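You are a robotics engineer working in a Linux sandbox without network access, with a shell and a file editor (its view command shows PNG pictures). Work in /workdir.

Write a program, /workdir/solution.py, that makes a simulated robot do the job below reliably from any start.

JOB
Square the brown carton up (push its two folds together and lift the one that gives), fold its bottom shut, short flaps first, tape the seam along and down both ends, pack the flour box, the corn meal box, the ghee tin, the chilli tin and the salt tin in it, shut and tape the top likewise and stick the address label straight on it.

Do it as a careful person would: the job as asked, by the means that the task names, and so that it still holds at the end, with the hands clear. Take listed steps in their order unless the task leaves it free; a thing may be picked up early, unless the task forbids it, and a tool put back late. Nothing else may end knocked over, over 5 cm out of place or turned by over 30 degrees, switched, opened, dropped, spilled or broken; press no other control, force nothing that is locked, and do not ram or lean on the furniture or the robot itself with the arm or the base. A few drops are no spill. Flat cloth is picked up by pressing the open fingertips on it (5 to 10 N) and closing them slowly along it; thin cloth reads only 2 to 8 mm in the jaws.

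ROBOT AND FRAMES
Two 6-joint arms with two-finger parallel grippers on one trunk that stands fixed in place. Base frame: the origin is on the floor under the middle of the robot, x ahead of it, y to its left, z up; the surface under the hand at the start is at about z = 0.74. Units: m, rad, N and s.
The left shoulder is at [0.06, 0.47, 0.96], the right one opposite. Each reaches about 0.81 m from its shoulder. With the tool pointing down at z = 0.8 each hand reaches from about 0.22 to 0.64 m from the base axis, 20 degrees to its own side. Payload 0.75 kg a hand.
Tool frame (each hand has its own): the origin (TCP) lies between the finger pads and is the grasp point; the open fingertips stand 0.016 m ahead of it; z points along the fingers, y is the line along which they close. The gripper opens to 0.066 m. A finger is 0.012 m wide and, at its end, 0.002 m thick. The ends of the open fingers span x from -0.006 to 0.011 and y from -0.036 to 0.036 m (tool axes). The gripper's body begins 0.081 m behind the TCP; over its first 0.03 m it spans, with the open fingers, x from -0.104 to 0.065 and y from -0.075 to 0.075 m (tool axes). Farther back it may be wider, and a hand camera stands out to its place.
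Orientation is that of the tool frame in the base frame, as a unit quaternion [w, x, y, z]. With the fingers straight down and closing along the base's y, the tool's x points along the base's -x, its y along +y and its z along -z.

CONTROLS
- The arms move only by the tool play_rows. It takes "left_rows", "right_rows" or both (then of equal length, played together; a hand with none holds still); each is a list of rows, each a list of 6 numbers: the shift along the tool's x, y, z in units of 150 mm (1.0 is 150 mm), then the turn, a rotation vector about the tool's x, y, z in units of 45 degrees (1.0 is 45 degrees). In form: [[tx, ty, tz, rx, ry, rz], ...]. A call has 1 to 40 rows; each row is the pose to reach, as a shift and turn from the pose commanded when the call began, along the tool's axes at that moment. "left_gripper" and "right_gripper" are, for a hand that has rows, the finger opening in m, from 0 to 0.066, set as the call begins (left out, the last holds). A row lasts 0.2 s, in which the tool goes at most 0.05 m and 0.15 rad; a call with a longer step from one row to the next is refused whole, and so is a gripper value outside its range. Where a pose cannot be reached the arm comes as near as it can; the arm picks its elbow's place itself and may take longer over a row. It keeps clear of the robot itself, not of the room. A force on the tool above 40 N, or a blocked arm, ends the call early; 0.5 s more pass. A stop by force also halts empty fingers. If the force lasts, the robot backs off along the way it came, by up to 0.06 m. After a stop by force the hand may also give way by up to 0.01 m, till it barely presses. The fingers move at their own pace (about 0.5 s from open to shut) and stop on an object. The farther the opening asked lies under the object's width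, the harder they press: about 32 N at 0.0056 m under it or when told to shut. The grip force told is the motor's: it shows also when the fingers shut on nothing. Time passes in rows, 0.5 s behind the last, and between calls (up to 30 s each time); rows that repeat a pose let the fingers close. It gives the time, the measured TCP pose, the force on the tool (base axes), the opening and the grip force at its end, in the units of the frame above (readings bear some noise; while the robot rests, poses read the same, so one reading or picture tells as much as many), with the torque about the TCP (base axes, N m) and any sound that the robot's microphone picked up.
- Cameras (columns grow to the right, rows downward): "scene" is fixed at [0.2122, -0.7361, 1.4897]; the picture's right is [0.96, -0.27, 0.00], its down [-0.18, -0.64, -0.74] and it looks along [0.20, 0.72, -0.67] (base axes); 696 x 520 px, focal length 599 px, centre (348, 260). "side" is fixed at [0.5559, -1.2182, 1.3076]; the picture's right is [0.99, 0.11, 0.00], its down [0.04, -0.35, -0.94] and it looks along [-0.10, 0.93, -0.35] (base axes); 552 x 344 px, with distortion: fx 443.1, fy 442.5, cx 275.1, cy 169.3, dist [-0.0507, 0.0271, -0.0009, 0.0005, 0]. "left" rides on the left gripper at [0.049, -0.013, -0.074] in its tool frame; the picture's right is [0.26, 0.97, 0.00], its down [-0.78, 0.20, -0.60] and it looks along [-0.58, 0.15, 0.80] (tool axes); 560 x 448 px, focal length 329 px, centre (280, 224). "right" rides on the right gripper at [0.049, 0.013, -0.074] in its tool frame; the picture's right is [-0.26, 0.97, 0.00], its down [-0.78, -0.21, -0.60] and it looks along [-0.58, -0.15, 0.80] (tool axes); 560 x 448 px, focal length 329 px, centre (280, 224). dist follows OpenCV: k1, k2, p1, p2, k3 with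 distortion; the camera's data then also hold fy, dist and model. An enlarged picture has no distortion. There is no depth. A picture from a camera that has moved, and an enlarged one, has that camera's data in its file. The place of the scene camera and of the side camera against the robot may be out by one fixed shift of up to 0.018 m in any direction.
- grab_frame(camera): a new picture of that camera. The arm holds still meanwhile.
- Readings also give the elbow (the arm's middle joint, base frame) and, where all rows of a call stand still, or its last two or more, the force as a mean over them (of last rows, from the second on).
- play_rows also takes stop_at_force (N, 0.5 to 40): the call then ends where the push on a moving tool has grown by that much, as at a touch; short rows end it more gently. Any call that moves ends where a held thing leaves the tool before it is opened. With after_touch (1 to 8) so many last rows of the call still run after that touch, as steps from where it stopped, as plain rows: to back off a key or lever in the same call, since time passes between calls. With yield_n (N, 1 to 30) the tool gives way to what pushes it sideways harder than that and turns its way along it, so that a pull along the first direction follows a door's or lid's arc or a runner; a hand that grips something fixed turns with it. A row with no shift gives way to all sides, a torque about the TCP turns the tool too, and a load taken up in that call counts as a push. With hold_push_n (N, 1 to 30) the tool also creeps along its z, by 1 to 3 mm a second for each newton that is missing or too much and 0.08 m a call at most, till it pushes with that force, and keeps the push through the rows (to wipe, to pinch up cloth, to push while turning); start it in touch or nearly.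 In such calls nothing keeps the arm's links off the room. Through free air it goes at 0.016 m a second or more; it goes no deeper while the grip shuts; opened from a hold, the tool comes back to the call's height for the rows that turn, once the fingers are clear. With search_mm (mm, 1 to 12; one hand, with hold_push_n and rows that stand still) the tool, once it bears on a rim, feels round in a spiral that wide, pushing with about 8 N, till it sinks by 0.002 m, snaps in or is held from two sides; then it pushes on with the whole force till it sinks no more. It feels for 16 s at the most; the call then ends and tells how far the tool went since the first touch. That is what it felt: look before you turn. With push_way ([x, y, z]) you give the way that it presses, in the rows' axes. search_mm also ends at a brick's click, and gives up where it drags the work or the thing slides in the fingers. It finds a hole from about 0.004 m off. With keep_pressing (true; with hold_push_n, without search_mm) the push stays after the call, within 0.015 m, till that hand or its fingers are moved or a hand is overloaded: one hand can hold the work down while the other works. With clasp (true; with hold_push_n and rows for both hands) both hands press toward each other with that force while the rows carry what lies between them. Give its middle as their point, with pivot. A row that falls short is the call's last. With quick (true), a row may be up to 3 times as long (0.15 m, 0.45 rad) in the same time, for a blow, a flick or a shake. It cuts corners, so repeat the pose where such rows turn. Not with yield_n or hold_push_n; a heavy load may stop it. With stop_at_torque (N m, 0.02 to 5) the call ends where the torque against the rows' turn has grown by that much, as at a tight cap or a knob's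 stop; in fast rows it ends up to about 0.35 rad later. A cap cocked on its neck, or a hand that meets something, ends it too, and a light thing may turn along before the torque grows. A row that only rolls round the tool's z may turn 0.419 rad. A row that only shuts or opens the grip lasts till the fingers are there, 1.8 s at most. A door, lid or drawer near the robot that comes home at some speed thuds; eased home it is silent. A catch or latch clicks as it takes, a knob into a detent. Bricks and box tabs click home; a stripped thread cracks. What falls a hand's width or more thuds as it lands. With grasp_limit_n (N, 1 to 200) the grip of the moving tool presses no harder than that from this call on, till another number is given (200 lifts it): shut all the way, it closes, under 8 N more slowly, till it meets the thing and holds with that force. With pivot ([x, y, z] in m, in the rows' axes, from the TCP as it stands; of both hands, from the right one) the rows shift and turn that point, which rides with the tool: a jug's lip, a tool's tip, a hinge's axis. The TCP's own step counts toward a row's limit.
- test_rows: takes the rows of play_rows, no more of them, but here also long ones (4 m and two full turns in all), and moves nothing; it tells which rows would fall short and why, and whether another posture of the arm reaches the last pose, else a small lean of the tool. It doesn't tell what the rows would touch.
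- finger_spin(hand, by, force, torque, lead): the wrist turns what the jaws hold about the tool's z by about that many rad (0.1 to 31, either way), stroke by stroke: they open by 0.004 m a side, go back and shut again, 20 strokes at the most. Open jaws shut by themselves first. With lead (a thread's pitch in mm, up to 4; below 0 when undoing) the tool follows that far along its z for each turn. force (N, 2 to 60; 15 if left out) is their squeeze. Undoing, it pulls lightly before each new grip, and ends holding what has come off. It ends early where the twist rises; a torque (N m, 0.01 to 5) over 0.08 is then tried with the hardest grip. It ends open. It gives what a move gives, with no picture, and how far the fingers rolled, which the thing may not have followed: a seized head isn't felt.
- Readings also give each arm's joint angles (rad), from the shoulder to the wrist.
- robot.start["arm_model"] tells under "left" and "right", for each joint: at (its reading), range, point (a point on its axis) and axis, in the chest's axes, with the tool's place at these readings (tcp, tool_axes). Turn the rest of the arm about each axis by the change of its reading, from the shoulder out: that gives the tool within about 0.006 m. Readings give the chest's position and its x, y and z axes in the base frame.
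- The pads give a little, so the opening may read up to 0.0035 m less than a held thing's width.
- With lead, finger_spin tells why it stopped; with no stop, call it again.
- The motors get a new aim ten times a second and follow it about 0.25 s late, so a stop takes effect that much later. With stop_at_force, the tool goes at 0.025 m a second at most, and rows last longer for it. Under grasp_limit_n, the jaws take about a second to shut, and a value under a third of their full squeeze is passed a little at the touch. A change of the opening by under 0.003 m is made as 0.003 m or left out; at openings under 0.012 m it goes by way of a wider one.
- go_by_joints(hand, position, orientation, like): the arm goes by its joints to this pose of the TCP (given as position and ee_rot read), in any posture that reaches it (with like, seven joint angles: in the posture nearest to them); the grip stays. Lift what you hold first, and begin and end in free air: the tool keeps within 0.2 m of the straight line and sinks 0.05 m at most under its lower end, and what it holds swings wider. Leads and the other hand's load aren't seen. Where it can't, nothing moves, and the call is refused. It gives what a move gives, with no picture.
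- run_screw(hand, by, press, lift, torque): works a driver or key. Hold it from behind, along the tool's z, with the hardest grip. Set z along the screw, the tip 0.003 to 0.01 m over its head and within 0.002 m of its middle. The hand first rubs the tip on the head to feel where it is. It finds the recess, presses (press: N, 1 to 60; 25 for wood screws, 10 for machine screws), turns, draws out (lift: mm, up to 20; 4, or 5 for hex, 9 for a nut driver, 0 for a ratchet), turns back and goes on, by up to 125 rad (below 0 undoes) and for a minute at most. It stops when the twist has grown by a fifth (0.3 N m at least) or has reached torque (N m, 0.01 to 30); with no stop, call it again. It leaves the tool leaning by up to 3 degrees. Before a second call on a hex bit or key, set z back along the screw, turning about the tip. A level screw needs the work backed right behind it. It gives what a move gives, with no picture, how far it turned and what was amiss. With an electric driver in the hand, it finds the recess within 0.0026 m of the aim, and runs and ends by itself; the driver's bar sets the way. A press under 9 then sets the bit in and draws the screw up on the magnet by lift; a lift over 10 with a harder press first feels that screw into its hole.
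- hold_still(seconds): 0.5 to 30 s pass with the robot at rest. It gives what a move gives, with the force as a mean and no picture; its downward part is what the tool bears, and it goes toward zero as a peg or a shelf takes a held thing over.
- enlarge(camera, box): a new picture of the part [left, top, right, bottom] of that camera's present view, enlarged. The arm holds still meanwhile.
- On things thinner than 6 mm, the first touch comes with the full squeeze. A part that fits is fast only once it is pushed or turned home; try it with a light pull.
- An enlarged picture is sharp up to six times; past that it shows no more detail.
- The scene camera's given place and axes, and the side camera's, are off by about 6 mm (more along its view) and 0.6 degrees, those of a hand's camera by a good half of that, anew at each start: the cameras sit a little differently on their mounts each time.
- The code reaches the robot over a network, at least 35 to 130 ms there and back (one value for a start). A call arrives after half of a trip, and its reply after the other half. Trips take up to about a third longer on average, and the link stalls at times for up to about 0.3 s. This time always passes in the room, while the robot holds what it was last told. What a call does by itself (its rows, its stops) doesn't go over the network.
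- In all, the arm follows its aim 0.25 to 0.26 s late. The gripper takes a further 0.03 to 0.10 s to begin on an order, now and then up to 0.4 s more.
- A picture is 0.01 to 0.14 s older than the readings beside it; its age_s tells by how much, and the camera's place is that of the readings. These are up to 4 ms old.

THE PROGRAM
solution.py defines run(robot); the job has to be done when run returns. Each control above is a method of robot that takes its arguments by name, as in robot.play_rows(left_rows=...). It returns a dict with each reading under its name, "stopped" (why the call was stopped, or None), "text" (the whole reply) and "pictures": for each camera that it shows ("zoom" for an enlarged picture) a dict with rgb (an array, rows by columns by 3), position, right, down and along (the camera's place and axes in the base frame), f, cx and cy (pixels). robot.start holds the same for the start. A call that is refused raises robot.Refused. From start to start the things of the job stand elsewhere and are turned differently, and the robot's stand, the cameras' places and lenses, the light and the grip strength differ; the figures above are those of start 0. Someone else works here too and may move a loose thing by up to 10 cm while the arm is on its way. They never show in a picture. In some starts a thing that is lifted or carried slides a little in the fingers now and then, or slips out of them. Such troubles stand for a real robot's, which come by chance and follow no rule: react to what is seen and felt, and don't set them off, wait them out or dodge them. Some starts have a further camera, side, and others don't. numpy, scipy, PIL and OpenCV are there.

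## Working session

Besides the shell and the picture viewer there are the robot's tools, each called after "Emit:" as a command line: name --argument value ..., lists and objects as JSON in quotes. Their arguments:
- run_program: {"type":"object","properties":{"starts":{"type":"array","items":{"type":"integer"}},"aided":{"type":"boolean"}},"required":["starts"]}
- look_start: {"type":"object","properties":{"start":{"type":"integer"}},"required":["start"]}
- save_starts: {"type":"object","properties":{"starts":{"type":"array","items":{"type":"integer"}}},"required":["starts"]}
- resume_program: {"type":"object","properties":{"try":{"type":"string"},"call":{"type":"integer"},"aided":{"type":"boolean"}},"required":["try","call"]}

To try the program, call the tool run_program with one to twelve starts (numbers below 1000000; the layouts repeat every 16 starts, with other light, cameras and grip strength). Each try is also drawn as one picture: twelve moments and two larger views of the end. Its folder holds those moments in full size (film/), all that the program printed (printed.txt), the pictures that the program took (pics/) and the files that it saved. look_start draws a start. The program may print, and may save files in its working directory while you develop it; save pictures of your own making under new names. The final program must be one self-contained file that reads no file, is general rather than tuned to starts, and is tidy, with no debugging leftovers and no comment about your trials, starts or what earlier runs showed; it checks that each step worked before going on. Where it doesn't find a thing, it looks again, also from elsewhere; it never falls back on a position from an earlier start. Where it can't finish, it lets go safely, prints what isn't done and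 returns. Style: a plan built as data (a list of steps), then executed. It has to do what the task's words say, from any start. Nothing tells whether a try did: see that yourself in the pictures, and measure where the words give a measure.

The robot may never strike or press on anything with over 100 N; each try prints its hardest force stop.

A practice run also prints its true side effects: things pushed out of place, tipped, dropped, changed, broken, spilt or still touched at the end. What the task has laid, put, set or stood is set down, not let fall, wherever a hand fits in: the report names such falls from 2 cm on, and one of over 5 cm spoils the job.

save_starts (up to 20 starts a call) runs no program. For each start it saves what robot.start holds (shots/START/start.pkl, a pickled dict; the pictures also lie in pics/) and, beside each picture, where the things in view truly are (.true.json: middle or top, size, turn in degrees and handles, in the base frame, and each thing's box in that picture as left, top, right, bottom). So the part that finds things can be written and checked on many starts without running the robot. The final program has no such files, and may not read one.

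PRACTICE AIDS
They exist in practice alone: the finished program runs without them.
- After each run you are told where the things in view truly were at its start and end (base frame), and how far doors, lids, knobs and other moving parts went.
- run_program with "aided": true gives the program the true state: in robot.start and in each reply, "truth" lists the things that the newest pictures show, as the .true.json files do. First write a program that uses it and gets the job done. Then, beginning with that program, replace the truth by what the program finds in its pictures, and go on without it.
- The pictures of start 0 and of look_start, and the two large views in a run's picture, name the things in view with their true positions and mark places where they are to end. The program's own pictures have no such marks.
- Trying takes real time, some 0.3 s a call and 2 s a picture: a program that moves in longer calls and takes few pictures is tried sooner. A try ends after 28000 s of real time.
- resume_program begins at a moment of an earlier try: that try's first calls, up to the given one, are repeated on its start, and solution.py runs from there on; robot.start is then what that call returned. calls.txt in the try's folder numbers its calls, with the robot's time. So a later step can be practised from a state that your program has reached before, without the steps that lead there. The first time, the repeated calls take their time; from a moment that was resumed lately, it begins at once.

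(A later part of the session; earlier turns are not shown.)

View /tmp/m.png

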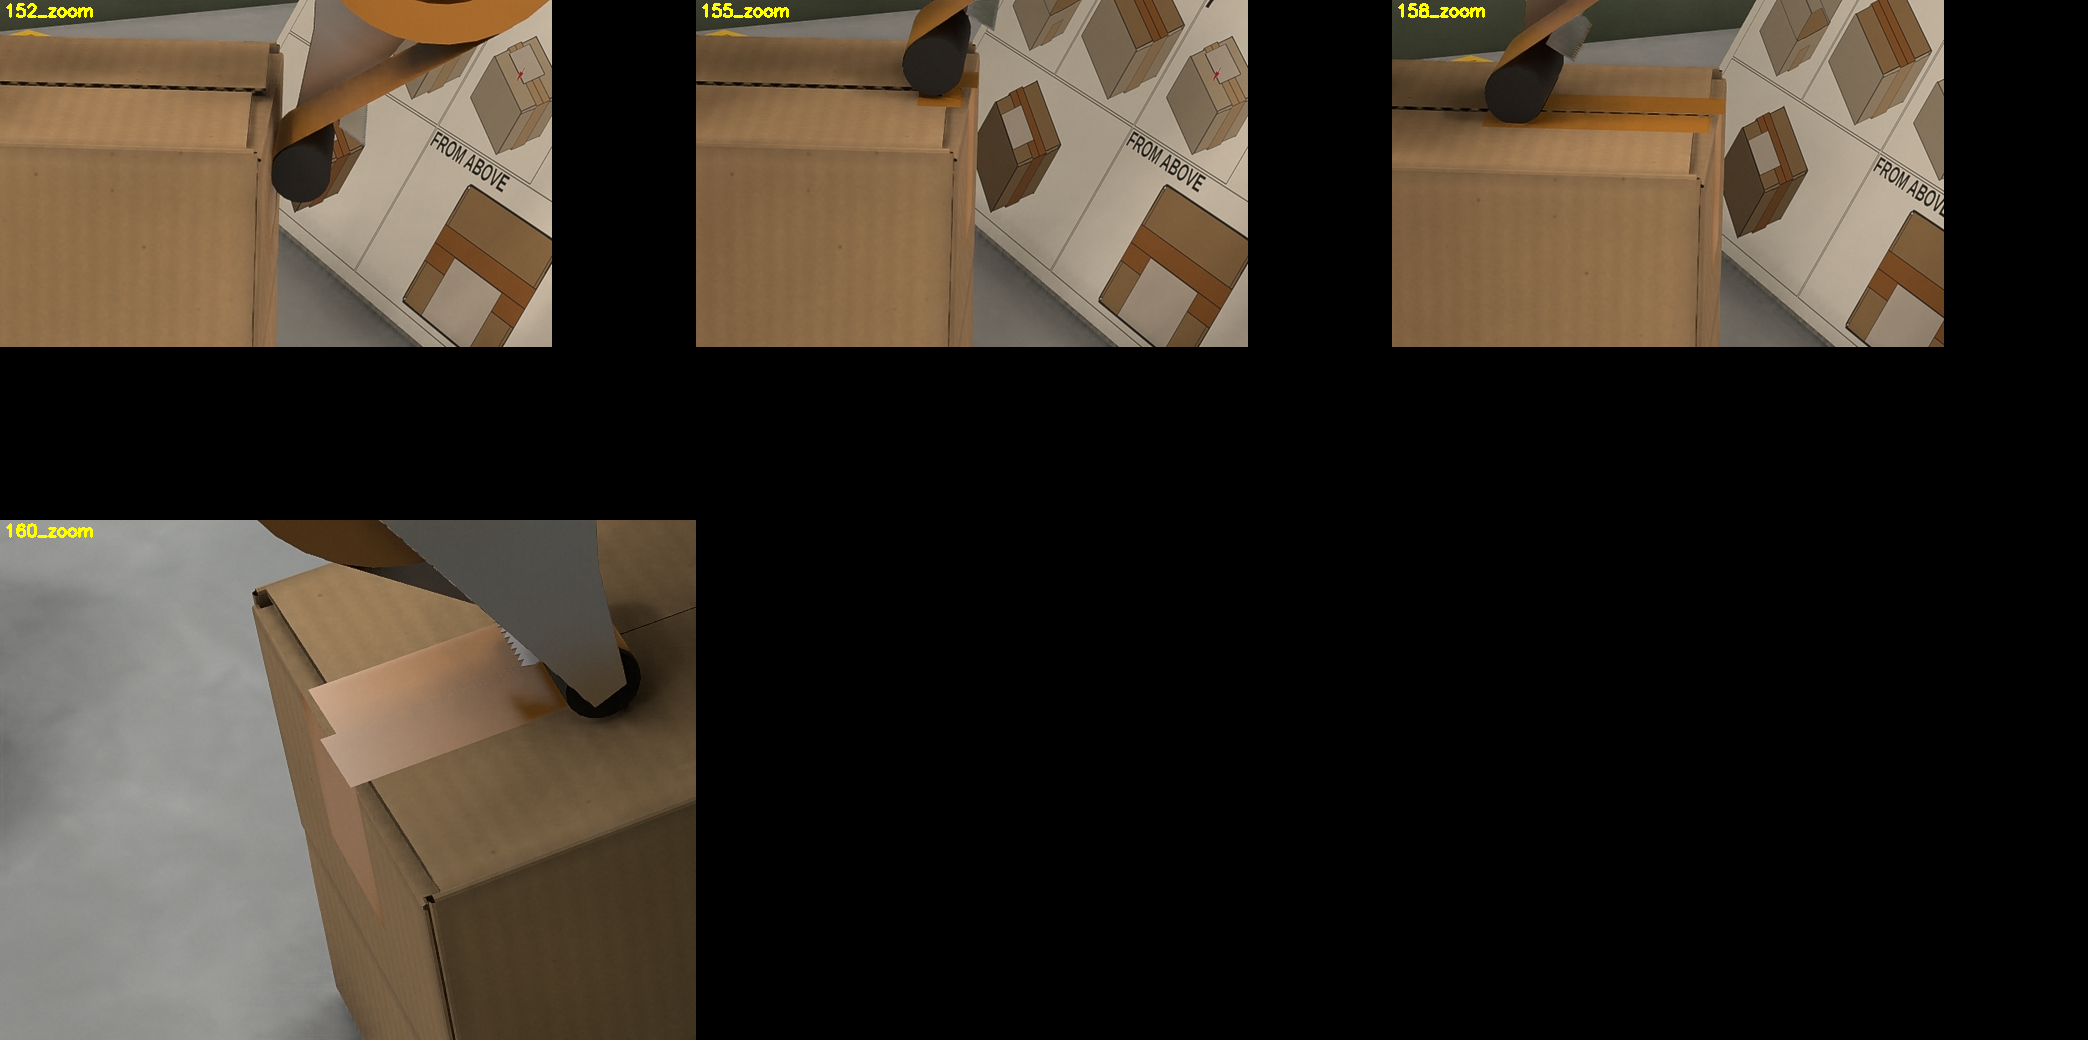

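```bash
cd /workdir/dev; ls; cat core.py dbg.py
```

```text
core.py
dbg.py
e1.py
e10.py
e11.py
e12.py
e13.py
e14.py
e15.py
e2.py
e3.py
e4.py
e5.py
e6.py
e7.py
e8.py
e9.py
fit1.py
fit2.py
fit3.py
fit4.py
fit5.py
gun.py
lg
lib0.py
lib1.py
mk.sh
mont.py
off.py
s1.py
s2.py
topv.py
ut.py
import math

import cv2
import numpy as np
from scipy.spatial.transform import Rotation

rad, deg = math.radians, math.degrees
X, Y, UP = np.eye(3)
TABLE = 0.74
TIP = 0.016


class Trouble(Exception):
    """A step did not work and cannot be mended."""


# ---------------------------------------------------------------- geometry

def unit(v):
    v = np.asarray(v, float)
    return v / np.linalg.norm(v)


def heading(angle):
    return np.array([math.cos(angle), math.sin(angle), 0.0])


def wrap(angle, period=2 * math.pi):
    return (angle + period / 2) % period - period / 2


def rotm(axis, angle):
    x, y, z = unit(axis)
    K = np.array([[0, -z, y], [z, 0, -x], [-y, x, 0]])
    return np.eye(3) + math.sin(angle) * K + (1 - math.cos(angle)) * K @ K


def rotvec(R):
    return Rotation.from_matrix(R).as_rotvec()


def pose(p, R=None):
    T = np.eye(4)
    T[:3, 3] = p
    if R is not None:
        T[:3, :3] = R
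    return T


def level(p, yaw):
    return pose(p, rotm(UP, yaw))


def inv(T):
    return pose(-T[:3, :3].T @ T[:3, 3], T[:3, :3].T)


def at(T, p):
    return np.asarray(p, float) @ T[:3, :3].T + T[:3, 3]


def axes(z, y=None, x=None):
    """The rotation with this z axis whose y (or x) axis lies nearest to the one given."""
    z = unit(z)
    if y is not None:
        y = unit(np.asarray(y, float) - z * np.dot(y, z))
        return np.column_stack([np.cross(y, z), y, z])
    x = unit(np.asarray(x, float) - z * np.dot(x, z))
    return np.column_stack([x, np.cross(z, x), z])


def slant(degrees, toward):
    """The direction that leans so far from straight down toward a level one."""
    return -UP * math.cos(rad(degrees)) + np.asarray(toward) * math.sin(rad(degrees))


def tip(p, R):
    """The tool pose whose fingertips stand at p."""
    return pose(np.asarray(p, float) - TIP * R[:, 2], R)


def shifted(T, d):
    return pose(T[:3, 3] + np.asarray(d, float), T[:3, :3])


def backed(T, d):
    return shifted(T, -d * T[:3, 2])


def swung(T, point, axis, angle):
    R = rotm(axis, angle)
    return pose(point + R @ (T[:3, 3] - point), R @ T[:3, :3])


def blend(A, B, s):
    turn = Rotation.from_rotvec(s * rotvec(A[:3, :3].T @ B[:3, :3])).as_matrix()
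    return pose(A[:3, 3] + s * (B[:3, 3] - A[:3, 3]), A[:3, :3] @ turn)


def apart(A, B):
    return np.linalg.norm(A[:3, 3] - B[:3, 3]), np.linalg.norm(rotvec(A[:3, :3].T @ B[:3, :3]))


# ---------------------------------------------------------------- the arms

JOINTS = [0, 1, 3, 4, 5, 6]
STIFFNESS = np.array([65.0, 300, 300, 30, 80, 13])


class Arm:
    """One arm: its kinematics, its readings, where it is meant to be (aim) and what it was told (cmd)."""

    def __init__(self, name, start):
        model, chest = start["arm_model"][name], np.array(start["chest position"])
        self.name = name
        self.side = 1 if name == "left" else -1
        self.zero = np.array(model["at"])[JOINTS]
        self.limits = np.array(model["range"])[JOINTS]
        self.points = np.array(model["point"])[JOINTS] + chest
        self.axes = np.array([unit(model["axis"][i]) for i in JOINTS])
        R = np.array(model["tool_axes"]).T
        self.home = pose(np.array(model["tcp"]) + chest, axes(R[:, 2], y=R[:, 1]))
        self.park = pose([0.33, 0.33 * self.side, 1.03], axes(-UP, y=Y))
        self.q_park = self.ik(self.park, [0.5, -0.1, 1.8, 0, 1.4, 0.5])[0]
        self.hold(None)
        self.read(start)
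        self.rebase(self.T)

    def read(self, reply):
        n = self.name
        w, x, y, z = reply[n + "_ee_rot"]
        self.T = pose(reply[n + "_position"], Rotation.from_quat([x, y, z, w]).as_matrix())
        self.q = np.array(reply[n + "_joint angles"])[JOINTS]
        self.force = np.array(reply[n + "_contact_force"])
        self.gap = reply[n + "_finger_gap"]

    def hold(self, weight, middle=(0, 0, 0), contact=(0, 0, TIP)):
        """Note what the hand carries: its weight (N), its middle and the point that it pushes with (tool frame)."""
        self.burden, self.contact = (weight or 0.0, np.array(middle, float)), np.array(contact, float)

    def rebase(self, T):
        self.aim, self.cmd = T.copy(), T.copy()
        self.q_aim = self.ik(T, self.q)[0]
        self.slack, self.push = np.zeros(6), np.zeros(3)

    @property
    def tips(self):
        return at(self.T, [0, 0, TIP])

    @property
    def lag(self):
        """How far the fingertips are short of their aim."""
        return at(self.aim, [0, 0, TIP]) - self.tips

    def fk(self, q):
        R, t = np.eye(3), np.zeros(3)
        points, lines = np.empty((6, 3)), np.empty((6, 3))
        for i in range(6):
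            points[i], lines[i] = R @ self.points[i] + t, R @ self.axes[i]
            R = R @ rotm(self.axes[i], q[i] - self.zero[i])
            t = points[i] - R @ self.points[i]
        return pose(t, R) @ self.home, points, lines

    def ik(self, T, q, rounds=40):
        q = np.array(q, float)
        for _ in range(rounds):
            F, points, lines = self.fk(q)
            e = np.r_[T[:3, 3] - F[:3, 3], 0.2 * rotvec(T[:3, :3] @ F[:3, :3].T)]
            if np.linalg.norm(e) < 1e-4:
                break
            J = np.vstack([np.cross(lines, F[:3, 3] - points).T, 0.2 * lines.T])
            d = J.T @ np.linalg.solve(J @ J.T + 1e-4 * np.eye(6), e)
            q = np.clip(q + d * min(1, 0.4 / np.abs(d).max()), self.limits[:, 0], self.limits[:, 1])
        return q, np.linalg.norm(e)

    def postures(self, T):
        """The joint angles, elbow up, that reach T."""
        found = []
        for roll in (-2.2, -0.7, 0.7, 2.2):
            for bend in (-1.0, 1.0):
                for spin in (-1.6, 1.6):
                    q, miss = self.ik(T, [0.6, 0.3, 1.5, roll, bend, spin], 25)
                    if miss < 3e-4 and all(np.abs(q - other).max() > 0.1 for other in found):
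                        found.append(q)
        return found

    def room(self, q, poses):
        """How far (rad) the joints stay from their limits and from a stretched wrist along poses; -1 if out of reach."""
        least, T = 1.0, self.fk(q)[0]
        for goal in poses:
            d, a = apart(T, goal)
            n = max(1, math.ceil(max(d / 0.04, a / 0.15)))
            for i in range(n):
                nxt, miss = self.ik(blend(T, goal, (i + 1) / n), q, 12)
                if miss > 3e-4 or np.abs(nxt - q).max() > 0.7:
                    return -1.0
                q = nxt
                least = min(least, (q - self.limits[:, 0]).min(), (self.limits[:, 1] - q).min(), abs(q[4]))
            T = goal
        return least

    def give(self, way):
        """How far (m) the fingertips yield along way for each newton along it."""
        F, points, lines = self.fk(self.q_aim)
        return float(((np.cross(lines, at(F, self.contact) - points) @ way) ** 2 / STIFFNESS).sum())

    def advance(self, T, push):
        """Aim at T with this push at the fingertips; returns the pose to command, which leads by the joints' give."""
        q, _ = self.ik(T, self.q_aim)
        F, points, lines = self.fk(q)
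        lever = np.cross(lines[1], points[4] - points[1])[2]
        low = np.array([-0.003, min(0.068 * lever, -0.008), -0.016, -0.003, -0.004, -0.004])
        high = np.array([0.003, 0.010 * lever, 0.0, 0.003, 0.004, 0.004])
        give = np.cross(lines, at(F, self.contact) - points) / STIFFNESS[:, None]
        sag = np.cross(lines, at(F, self.burden[1]) - points)[:, 2] * self.burden[0] / STIFFNESS
        self.slack = np.clip(self.slack + 3 * (q - self.q_aim) + 4 * give @ (push - self.push), low, high)
        G = self.fk(q + self.slack + sag + give @ push)[0]
        self.aim, self.q_aim, self.push = T, q, push
        return pose(T[:3, 3] + G[:3, 3] - F[:3, 3], G[:3, :3] @ F[:3, :3].T @ T[:3, :3])


class Bot:
    """Moves both arms through absolute poses."""

    def __init__(self, robot):
        self.robot = robot
        self.last = robot.start
        self.L, self.R = Arm("left", robot.start), Arm("right", robot.start)
        self.arms = (self.L, self.R)

    def took(self, reply):
        self.last = reply
        for arm in self.arms:
            arm.read(reply)
        return reply

    def swing(self, arm, T, like=None):
        """Go to T by the joints, in the posture nearest to the one given."""
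        q = [float(v) for v in (arm.q if like is None else like)]
        x, y, z, w = (float(v) for v in Rotation.from_matrix(T[:3, :3]).as_quat())
        self.took(self.robot.go_by_joints(hand=arm.name, position=T[:3, 3].tolist(), orientation=[w, x, y, z],
                                          like=q[:2] + [0.0] + q[2:]))
        arm.rebase(arm.T if self.last["stopped"] else T)

    def ready(self, arm, poses):
        """Take the arm through free air to the first of poses, in a posture from which it can follow the others."""
        if arm.room(arm.q_aim, poses) > 0.12:
            self.move({arm: poses[0]}, step=0.04, turn=0.13)
            return
        scored = [(min(arm.room(q, poses), 0.3) - 0.01 * np.abs(q - arm.q).sum(), tuple(q)) for q in arm.postures(poses[0])]
        scored = [q for score, q in sorted(scored, reverse=True) if score > -0.5]
        for via in (None, arm.park):
            if via is not None and scored:
                self.swing(arm, via, arm.q_park)
            for q in scored:
                try:
                    return self.swing(arm, poses[0], q)
                except self.robot.Refused:
                    continue
        raise Trouble(f"the {arm.name} arm cannot reach its work")

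    def move(self, ways, grips=None, pushes=None, step=0.03, turn=0.11, rest=0, **options):
        """Take each arm in ways through its poses, together. Returns why it was stopped, or None."""
        grips, pushes = grips or {}, pushes or {}
        ways = {arm: [w] if isinstance(w, np.ndarray) else list(w) for arm, w in ways.items()}
        for arm in list(grips) + list(pushes):
            ways.setdefault(arm, [arm.aim])
        legs = max(len(w) for w in ways.values())
        ways = {arm: [arm.aim] + w + [w[-1]] * (legs - len(w)) for arm, w in ways.items()}
        aims = {arm: [] for arm in ways}
        for i in range(legs):
            spans = [apart(w[i], w[i + 1]) for w in ways.values()]
            n = max(1, *(math.ceil(max(d / step, a / turn)) for d, a in spans))
            for arm, w in ways.items():
                aims[arm] += [blend(w[i], w[i + 1], (j + 1) / n) for j in range(n)]
        cmds = {}
        for arm, poses in aims.items():
            first, last = arm.push, np.asarray(pushes.get(arm, np.zeros(3)), float)
            cmds[arm] = [arm.cmd] + [arm.advance(T, first + (last - first) * (j + 1) / len(poses)) for j, T in enumerate(poses)]
        rows = {arm: [] for arm in ways}
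        for i in range(len(next(iter(aims.values())))):
            spans = [apart(c[i], c[i + 1]) for c in cmds.values()]
            n = max(1, *(math.ceil(max(d / min(0.048, step + 0.008), a / 0.145)) for d, a in spans))
            for arm, c in cmds.items():
                rows[arm] += [blend(c[i], c[i + 1], (j + 1) / n) for j in range(n)]
        for arm in rows:
            rows[arm] += rows[arm][-1:] * rest
        for i in range(0, len(next(iter(rows.values()))), 40):
            call = dict(options)
            for arm, poses in rows.items():
                steps = [inv(arm.cmd) @ T for T in poses[i:i + 40]]
                call[arm.name + "_rows"] = [np.r_[D[:3, 3] / 0.15, rotvec(D[:3, :3]) / (math.pi / 4)].tolist() for D in steps]
                arm.cmd = poses[i:i + 40][-1]
                if i == 0 and arm in grips:
                    call[arm.name + "_gripper"] = float(grips[arm])
            if self.took(self.robot.play_rows(**call))["stopped"]:
                for arm in rows:
                    arm.rebase(arm.T)
                break
        return self.last["stopped"]


# ---------------------------------------------------------------- development aids
import builtins, traceback, pickle, json, time
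np.set_printoptions(precision=4, suppress=True, linewidth=200)
_logf = []
def print(*a, **k):
    if not _logf: _logf.append(open("log.txt", "w"))
    builtins.print(*a, file=_logf[0], flush=True)
def mm(v):
    return np.round(np.asarray(v) * 1000).astype(int).tolist()
def truth(b):
    return {t["name"]: t for t in b.last.get("truth", [])}
def state(b, tag=""):
    T = truth(b); out = []
    for n, t in T.items():
        if n == "brown carton": out.append(f"C{mm(t['centre'])} y{t['yaw']:.0f} t{t['tilt']}")
        elif "carton" in n and "now" in t:
            w = n.split()[2:]
            if w[0] == "back" and w[1] == "wall": continue
            out.append((w[0][0].upper() + ("" if w[1] == "wall" else w[1][0])) + f"={t['now']:.0f}")
        elif "tape" in n and "gun" not in n: out.append(str(t))
    print("   ", tag, " ".join(sorted(out)))
    return T
def wall(b):
    T = truth(b); w = [T[n]["now"] for n in ("brown carton left wall", "brown carton right wall") if n in T]
    return w[0] if w else None
def brief(b, tag="", arms="LR"):
    s = tag
    for a in [getattr(b, c) for c in arms]:
        s += f" {a.name[0].upper()} tip={mm(a.tips)} lag={mm(a.lag)} F={np.round(a.force).astype(int).tolist()} g={a.gap*1000:.1f}"
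    print(s.replace(", ", ","), b.last.get("stopped") or "")
    for k in b.last:
        if k not in ("stopped","text","clock","truth","pictures","chest position","chest axes","arm_model") and not k.startswith(("left_","right_")) and "joints allow" not in k and "times" not in k:
            print("  NOTE", k, b.last[k])
def ok(a, Ts, q=None):
    q = a.q if q is None else q
    bad = []
    for i, T in enumerate([Ts] if isinstance(Ts, np.ndarray) else Ts):
        q, e = a.ik(T, q)
        if e > 1e-3: bad.append((i, round(e, 3)))
    if bad: print("UNREACH", a.name, bad, np.round(q, 2))
    return q
FIXED = {}
def dproj(P, p):
    d = np.asarray(p) - P["position"]
    return np.stack([P["cx"] + P["f"] * (d @ P["right"]) / (d @ P["along"]), P["cy"] + P["f"] * (d @ P["down"]) / (d @ P["along"])], -1)
def snap(b, cam, p=None, r=0.2):
    if p is None: return b.robot.grab_frame(camera=cam)["pictures"][cam]
    if cam not in FIXED:
        FIXED[cam] = b.robot.start.get("pictures", {}).get(cam) or b.robot.grab_frame(camera=cam)["pictures"][cam]
    P = FIXED[cam]
    u = dproj(P, p); k = P["f"] * r / ((np.asarray(p) - P["position"]) @ P["along"])
    H, W = P["rgb"].shape[:2]
    return b.robot.enlarge(camera=cam, box=[int(v) for v in (max(0,u[0] - k * W / H), max(0,u[1] - k), min(W,u[0] + k * W / H), min(H,u[1] + k))])["pictures"]["zoom"]
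def both(b, p, r=0.2):
    snap(b, "scene", p, r); snap(b, "side", p, r)
def sync(b):
    for a in b.arms: b.swing(a, a.T.copy())
def tframe(b):
    c = truth(b)["brown carton"]; o = np.array(c["centre"]); o[2] = TABLE
    ex = heading(rad(c["yaw"]))
    return o, ex, np.cross(UP, ex)
def run(robot):
    if "arm_model" not in robot.start:
        robot.start["arm_model"] = ARM_MODEL
    b = Bot(robot)
    try:
        main(b)
    except Exception:
        print(traceback.format_exc()); builtins.print("EXC", traceback.format_exc()[-300:])
ARM_MODEL = {'left': {'at': [0.33563, -0.41207, 0.0, 1.99997, -0.00122, 1.56748, 0.33441], 'range': [[-3.05433, 3.05433], [-1.81514, 1.22173], [0.0, 0.0], [0.03491, 3.10669], [-3.05433, 3.05433], [-1.8326, 2.19911], [-3.05433, 3.05433]], 'point': [[0.06, 0.47, -0.048], [0.06, 0.47, 0.0], [0.06, 0.47, 0.0], [-0.0019, 0.4916, 0.2987], [0.1869, 0.4257, 0.2953], [0.2813, 0.3928, 0.2936], [0.28, 0.3934, 0.1889]], 'axis': [[0.0, 0.0, -1.0], [0.3294, 0.9442, 0.0], [0.0, 0.0, 0.0], [0.3294, 0.9442, 0.0], [-0.9441, 0.3293, 0.0172], [0.3294, 0.9442, 0.0012], [0.0128, -0.0057, 0.9999]], 'slides': [False, False, False, False, False, False, False], 'tcp': [0.2788, 0.3939, 0.0939], 'tool_axes': [[-0.9999, 0.0005, 0.012], [0.0006, 1.0, 0.0057], [-0.012, 0.0057, -0.9999]]}, 'right': {'at': [1.16867, 0.96377, 0.0, 0.3927, 0.00157, 1.80415, 1.16501], 'range': [[-3.05433, 3.05433], [-1.81514, 1.22173], [0.0, 0.0], [0.03491, 3.10669], [-3.05433, 3.05433], [-1.8326, 2.19911], [-3.05433, 3.05433]], 'point': [[0.06, -0.47, -0.0481], [0.06, -0.47, 0.0], [0.06, -0.47, 0.0], [0.1697, -0.212, 0.1222], [0.2462, -0.0322, 0.1647], [0.2845, 0.0578, 0.186], [0.2836, 0.056, 0.0813]], 'axis': [[0.0, 0.0, 1.0], [-0.9202, 0.3914, 0.0], [0.0, 0.0, 0.0], [-0.9202, 0.3914, 0.0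], [0.3825, 0.8992, 0.2126], [-0.9203, 0.3911, 0.0015], [-0.0088, -0.0169, -0.9998]], 'slides': [False, False, False, False, False, False, False], 'tcp': [0.2828, 0.0544, -0.0137], 'tool_axes': [[-1.0, -0.003, 0.0081], [-0.0032, 0.9999, -0.0169], [-0.008, -0.0169, -0.9998]]}}
```

```bash
cd /workdir/dev; cat s1.py s2.py e14.py e15.py
```

```text
def rep(b, tag, o):
    L, R = b.L, b.R
    c = truth(b).get("brown carton")
    print(tag, "th", wall(b), "C", c and (mm(c["centre"]), c["yaw"], c["tilt"]), "tips", mm(L.tips - o), mm(R.tips - o), "lag", mm(L.lag), mm(R.lag), "F", round(np.linalg.norm(L.force)), round(np.linalg.norm(R.force)), b.last["stopped"] or "")

def open_up(b):
    o, ex, ey = tframe(b); L, R = b.L, b.R
    left = lambda d, z=0.003, t=14: tip(o + (-0.110 + d) * ex + z * UP, axes(slant(t, ex), x=-ex))
    right = lambda d, z=0.003, t=24: tip(o + (0.260 - d) * ex + z * UP, axes(slant(t, -ex), x=ex))
    b.move({L: [left(-0.012, 0.09), left(-0.012, 0.04)], R: [right(-0.012, 0.09), right(-0.012, 0.04)]}, grips={L: 0.04, R: 0.04})
    b.move({L: left(-0.012), R: right(-0.012)}, step=0.015)
    b.move({L: left(0), R: right(0)}, pushes={L: 5 * ex, R: -5 * ex - 2 * UP}, step=0.008)
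    z = 0.012
    for f in (9, 11, 13, 15, 18):
        d = (o + 0.26 * ex - R.tips) @ ex
        z += np.clip(0.024 - (R.tips[2] - TABLE), 0, 0.012)
        b.move({L: left(0), R: right(d, z)}, pushes={L: f * ex, R: -f * ex}, step=0.008); rep(b, f"f{f}", o)
        if wall(b) > 6: break
    else:
        return False
    adv = lambda th: 0.15 * (1 - math.cos(rad(min(th, 90)))) * np.interp(th, [25, 60], [0, 1]) * 0.95
    arc = lambda th: right(0.15 * (1 - math.cos(rad(th))) + 0.002 - adv(th), 0.15 * math.sin(rad(th)) - np.interp(th, [25, 90], [0.004, 0.020]), np.interp(th, [25, 70], [24, 36]))
    for ths, f in (([25], 10), ([35, 45], 5), ([58, 70, 80, 92], 4)):
        b.move({L: [left(adv(th), np.interp(th, [25, 35, 88], [0.004, 0.008, 0.016]), np.interp(th, [35, 88], [14, 48])) for th in ths], R: [arc(th) for th in ths]}, pushes={L: f * ex, R: -f * ex}, step=0.01); rep(b, f"to{ths[-1]}", o)
    w = 0.05
    def straddle(p, u, t):
        """lower fingertip at p, the other one along u from it"""
        u = unit(u); z = slant(t, -ex)
        return tip(p + w / 2 * u, axes(z - u * (z @ u), y=u))
    def corner(th):
        a = rad(th); d = math.cos(a) * ex + math.sin(a) * UP
        E = o + (0.105 + adv(90)) * ex + 0.0036 * UP + 0.15 * d + 0.0036 * (math.sin(a) * ex + UP) + 0.004 * UP
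        t = np.interp(th, [100, 150], [36, 15])
        u = math.sin(rad(t)) * UP - math.cos(rad(t)) * ex
        return straddle(E - w * math.sin(rad(t)) / math.sin(a) * d, u, t), d
    p = at(R.aim, [0, 0, TIP]) + 0.02 * ey
    print("y axis", R.aim[:3, 1], ey)
    sgn = np.sign(R.aim[:3, 1] @ -ey)
    fix = (lambda T: T) if sgn > 0 else (lambda T: T @ pose([0, 0, 0], rotm(UP, math.pi)))
    b.move({R: [fix(straddle(p, u, 36)) for u in (-ey + 0.3 * UP + 0.05 * ex, -ey + 1.0 * UP, -0.5 * ey + 0.75 * UP - 0.5 * ex, 0.68 * UP - 0.75 * ex)]}, grips={R: w}, pushes={R: -4 * ex}, step=0.008, turn=0.08); rep(b, "rolled", o)
    o2 = o + 0.02 * ey
    cor = lambda th: shifted(fix(corner(th)[0]), 0.02 * ey)
    b.move({R: cor(94)}, pushes={R: -4 * ex - 8 * UP}, rest=1); rep(b, "press", o)
    b.move({L: [shifted(L.aim, -0.03 * ex + 0.04 * UP), shifted(L.aim, -0.14 * ex + 0.2 * UP)]}); rep(b, "left off", o)
    if wall(b) < 80: return False
    top = 137
    b.move({R: [cor(th) for th in np.linspace(94, top, 6)]}, pushes={R: -3 * corner(top)[1] - 4 * UP}, step=0.008); rep(b, f"top{top}", o)
    b.took(b.robot.hold_still(seconds=8))
    b.move({R: [cor(th) for th in np.linspace(top, 94, 6)]}, pushes={R: -3 * UP}, step=0.008); rep(b, "back", o)
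    b.move({R: [shifted(R.aim, 0.04 * ex + 0.012 * UP), shifted(R.aim, 0.07 * ex + 0.07 * UP)]}, step=0.012); rep(b, "free", o)
    return True

def clasp_turn(b, c, u, goal, goal_u, angle, lift, swing=-25, spot=(0, 0.02), tilt=32):
    """c: middle between the short walls; u: level axis toward the left wall; turn about u by angle"""
    L, R = b.L, b.R
    def hands(C, d):
        out = {}
        for arm in b.arms:
            s = arm.side
            T = tip([0, s * (0.112 + d), 0], axes(slant(90 - tilt, -s * Y), x=-UP))
            out[arm] = C @ shifted(swung(T, np.zeros(3), Y, rad(swing)), [spot[0], 0, spot[1]])
        return out
    def frame(p, v, a):
        return pose(p, np.column_stack([np.cross(v, UP), v, UP]) @ rotm(Y, a))
    C0 = frame(c, u, 0)
    path = [frame(c + (goal - c) * s + (lift - (c + (goal - c) * s)[2]) * k * UP, unit(u + (goal_u - u) * s), angle * s) for s, k in ((0, 0.5), (0.15, 0.85), (0.35, 1), (0.6, 1), (0.85, 1), (1, 0.7), (1, 0))]
    far = hands(C0, 0.035)
    for arm in b.arms: b.ready(arm, [shifted(far[arm], 0.12 * UP), far[arm]] + [hands(C, 0)[arm] for C in path])
    b.move(far, grips={L: 0.042, R: 0.042}); rep(b, "beside", c)
    P = {L: -6 * u, R: 6 * u}
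    b.move(hands(C0, 0.0), pushes=P, step=0.01); rep(b, "clasp", c)
    b.move({arm: [hands(C, 0.0)[arm] for C in path[:4]] for arm in b.arms}, pushes=P, step=0.015, turn=0.08); rep(b, "half", c)
    both(b, c + 0.08 * UP, 0.25)
    P = {L: -6 * goal_u, R: 6 * goal_u}
    b.move({arm: [hands(C, 0.0)[arm] for C in path[4:]] for arm in b.arms}, pushes=P, step=0.012, turn=0.08); rep(b, "down", c)
    b.move(hands(path[-1], 0.015), step=0.006); rep(b, "loose", c)
    far = hands(path[-1], 0.05)
    b.move({arm: [far[arm], shifted(far[arm], 0.08 * UP + arm.side * 0.03 * goal_u)] for arm in b.arms}); rep(b, "off", c)

def true_box(b):
    t = truth(b)["brown carton inside"]
    return np.array([t["top"][0], t["top"][1], TABLE]), rad(t["yaw"])
def box_frame(b, near):
    c, yaw = true_box(b)
    return level(c, near + wrap(yaw - near, math.pi))
def carry(b, B, goal, rim):
    """B: x along the seam; the left hand takes the long flap on its -y side"""
    L = b.L
    H = tip([0, -0.077, rim + 0.077 - 0.03], axes(slant(35, -X), y=-Y))
    path = [shifted(blend(B, goal, s), 0.012 * UP) @ H for s in (0, 0.25, 0.5, 0.75, 1)]
    over = shifted(B @ H, 0.06 * UP)
    b.ready(L, [over, B @ H] + path)
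    b.move({L: B @ H}, grips={L: 0.05}, step=0.02)
    b.move({}, grips={L: 0}, rest=3); brief(b, "pinch", "L"); state(b)
    b.move({L: path}, step=0.02); brief(b, "carried", "L"); state(b)
    b.move({L: goal @ H}, step=0.01)
    b.move({}, grips={L: 0.03}, rest=2)
    b.move({L: shifted(goal @ H, 0.06 * UP)}); state(b, "set")
def fold_long(b, B, rim):
    def flap(arm, a, r, t, off=0.005):
        s = -arm.side; a = rad(a)
        d = math.cos(a) * UP - s * math.sin(a) * Y; n = math.sin(a) * UP + s * math.cos(a) * Y
        return B @ tip(rim * UP + s * 0.075 * Y + r * d + off * n, axes(slant(t, -s * Y), x=s * Y))
    R_ = lambda a: np.interp(a, [0, 30, 90], [0.064, 0.064, 0.05])
    for arm in b.arms: b.ready(arm, [shifted(flap(arm, 0, 0.06, 50, 0.035), 0.05 * UP)] + [flap(arm, a, R_(a), 50) for a in (0, 45, 90)])
    b.move({arm: flap(arm, 0, 0.064, 50, 0.03) for arm in b.arms}, grips={b.L: 0.05, b.R: 0.05})
    f = {arm: 0.0 for arm in b.arms}
    for a, more in ((0, 1), (8, 4), (16, 1), (25, 0), (35, 0), (48, 0), (62, 0), (76, 0), (90, 0)):
        n = {arm: B[:3, :3] @ (arm.side * math.cos(rad(a)) * Y - math.sin(rad(a)) * UP) for arm in b.arms}
        b.move({arm: flap(arm, a, R_(a), 50) for arm in b.arms}, pushes={arm: (f[arm] + more) * n[arm] for arm in b.arms}, step=0.012)
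        for arm in b.arms: f[arm] = np.clip(f[arm] + more + 0.8 * (arm.lag @ n[arm]) / arm.give(n[arm]), 0, 14)
        brief(b, f"{a} f={f[b.L]:.1f} {f[b.R]:.1f}"); state(b)
    b.move({}, pushes={arm: -8 * UP for arm in b.arms}, rest=3); brief(b); state(b, "90")
    both(b, at(B, rim * UP), 0.18)
    b.move({arm: [flap(arm, 60, 0.05, 50), flap(arm, 30, 0.06, 50, 0.02), shifted(flap(arm, 0, 0.06, 50, 0.035), 0.05 * UP)] for arm in b.arms}, step=0.02); state(b, "off")
ROLLER = np.array([0.141, -0.050, 0.0])
def gun_at(B, s, z, phi):
    phi = rad(phi)
    x = -math.cos(phi) * UP - math.sin(phi) * X
    y = -math.cos(phi) * X + math.sin(phi) * UP
    R = np.column_stack([x, y, np.cross(x, y)])
    return B @ pose(np.array([s, 0, z]) - R @ ROLLER, R)
def grip_on_gun(be, x):
    return tip([x, -0.0167, -0.026], axes(slant(be, X), y=-Y))
def gun_in_hand(b, H):
    T = truth(b).get("red tape gun")
    if T is None: print("   gun unseen"); return
    G = b.R.T @ inv(H)
    d = G[:3, :3].T @ (np.array(T["centre"]) - G[:3, 3]); e = G[:3, :3].T @ (np.array(T["handles"][0]) - at(G, [-0.0937, -0.0167, 0]))
    print("   gun off: centre", mm(d), "handle", mm(e), "tilt", T["tilt"], "expected", round(deg(math.acos(G[2, 2]))), "gap", b.R.gap)
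def take_gun(b, G, then):
    R = b.R
    T = G @ grip_on_gun(30, -0.040)
    b.ready(R, [shifted(T, 0.2 * UP), backed(T, 0.05), T])
    b.move({R: backed(T, 0.05)}, grips={R: 0.05}); b.move({R: T}, step=0.01); brief(b, "at", "R")
    b.move({}, grips={R: 0}, rest=5); brief(b, "shut", "R"); gun_in_hand(b, grip_on_gun(30, -0.040))
    true_grip(b)
    hold_gun(R, grip_on_gun(46, -0.038))
    b.move({R: shifted(T, 0.28 * UP)}); brief(b, "lift", "R"); true_grip(b)
    print("room", R.room(R.q_aim, then))

def true_grip(b):
    """tool pose in the gun's frame, from the truth"""
    T = truth(b)["red tape gun"]; Ti = inv(b.R.T)
    c, h = at(Ti, T["centre"]), at(Ti, T["handles"][0])
    d = unit(c - h); y = -Y
    x = unit(d - y * (d @ y)); lean = math.asin(d @ y) - math.atan2(0.0167, 0.0937)
    R = np.column_stack([x, y, np.cross(x, y)]) @ rotm(UP, lean)
    H = inv(pose(c, R))
    print("   grip: tips", mm(at(H, [0, 0, TIP])), "beta", round(deg(math.asin(H[0, 2])), 1), "lean", round(deg(lean), 1), "gap", b.R.gap)
    return H

def hold_gun(R, H):
    R.hold(4.0, at(inv(H), [0.025, 0, -0.004]), at(inv(H), ROLLER))
def main(b):
    sync(b); L, R = b.L, b.R
    b.took(b.robot.hold_still(seconds=0.5))
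    rim = 0.9165 - TABLE
    b.move({R: tip([0.30, -0.28, 1.05], axes(-UP, y=Y))})
    carry(b, box_frame(b, rad(90)), level([0.355, 0.012, TABLE], rad(153)), rim)
    B = box_frame(b, rad(148)); print(B[:3, 3], deg(math.atan2(B[1, 0], B[0, 0])))
    fold_long(b, B, rim)
    B = box_frame(b, rad(148)); print(B[:3, 3], deg(math.atan2(B[1, 0], B[0, 0])))
    H = grip_on_gun(46, -0.038)
    then = [gun_at(B, -0.15, rim + 0.03, 15) @ H, gun_at(B, -0.14, rim - 0.05, 5) @ H, gun_at(B, -0.12, rim + 0.012, 15) @ H, gun_at(B, 0.12, rim + 0.012, 30) @ H, gun_at(B, 0.12, rim - 0.05, 55) @ H]
    take_gun(b, level([0.506, -0.183, 0.769], rad(-1)), then)
    b.move({R: then[0]}); brief(b, "hang", "R"); true_grip(b)
    press = lambda z: B @ tip([0.035, 0, rim + z], axes(slant(20, -X), x=X))
    b.ready(L, [press(0.08), press(0)])
    b.move({L: press(0.06)}, grips={L: 0.066})
    b.move({L: press(0.015)}, pushes={L: -8 * UP}, step=0.01); brief(b, "press", "L"); state(b)
    b.move({L: press(0.015)}, grips={L: 0.035}, pushes={L: -8 * UP}, rest=1); brief(b, "press", "L"); state(b)
    b.move({L: press(0.006)}, pushes={L: -18 * UP}, step=0.01, rest=1); brief(b, "press", "L"); state(b)
    both(b, at(B, (rim + 0.05) * UP), 0.25)
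def extra(b):
    for n, t in truth(b).items():
        if not any(k in n for k in ("carton", " tin", " box", "label", "gun")): print("   NEW", t)
def main(b):
    L, R = b.L, b.R
    b.swing(R, R.T.copy())
    b.took(b.robot.hold_still(seconds=0.5))
    B = box_frame(b, rad(148)); lead = B[:3, 0]; top = 0.1788
    H = true_grip(b); hold_gun(R, H)
    def go(pts, push, tag, **k):
        b.move({R: [gun_at(B, s, top + z, phi) @ H for s, z, phi in pts]}, pushes={R: push}, step=k.pop("step", 0.008), **k)
        h = true_grip(b); roll = at(inv(B), at(R.T @ inv(h), ROLLER)) - top * UP
        brief(b, f"{tag} roller={mm(roll)}", "R"); extra(b)
    look = lambda s, z: snap(b, "side", at(B, [s, 0, top + z]), 0.07)
    p = 2
    go([(-0.145, 0.0, 8), (-0.135, -0.06, p)], 0 * UP, "beside", step=0.02)
    z = -0.06
    for f in (1, 2, 3, 4, 5):
        go([(-0.125, z, p)], f * lead, f"wall {f}")
        z += 0.008
        go([(-0.125, z, p)], f * lead + 1 * UP, f"up {f}")
    state(b); look(-0.11, -0.03)
    go([(-0.125, -0.004, 5)], 4 * lead + 2 * UP, "edge")
    go([(-0.125, 0.01, 8), (-0.118, 0.022, 12)], 2 * lead + 3 * UP, "edge"); look(-0.11, -0.03)
    go([(-0.105, 0.022, 12), (-0.095, 0.016, 12)], 3 * lead - 3 * UP, "top")
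    go([(-0.04, 0.016, 12)], 3 * lead - 7 * UP, "top"); state(b); look(-0.09, -0.02); snap(b, "scene", at(B, [-0.09, 0, top]), 0.08)
```

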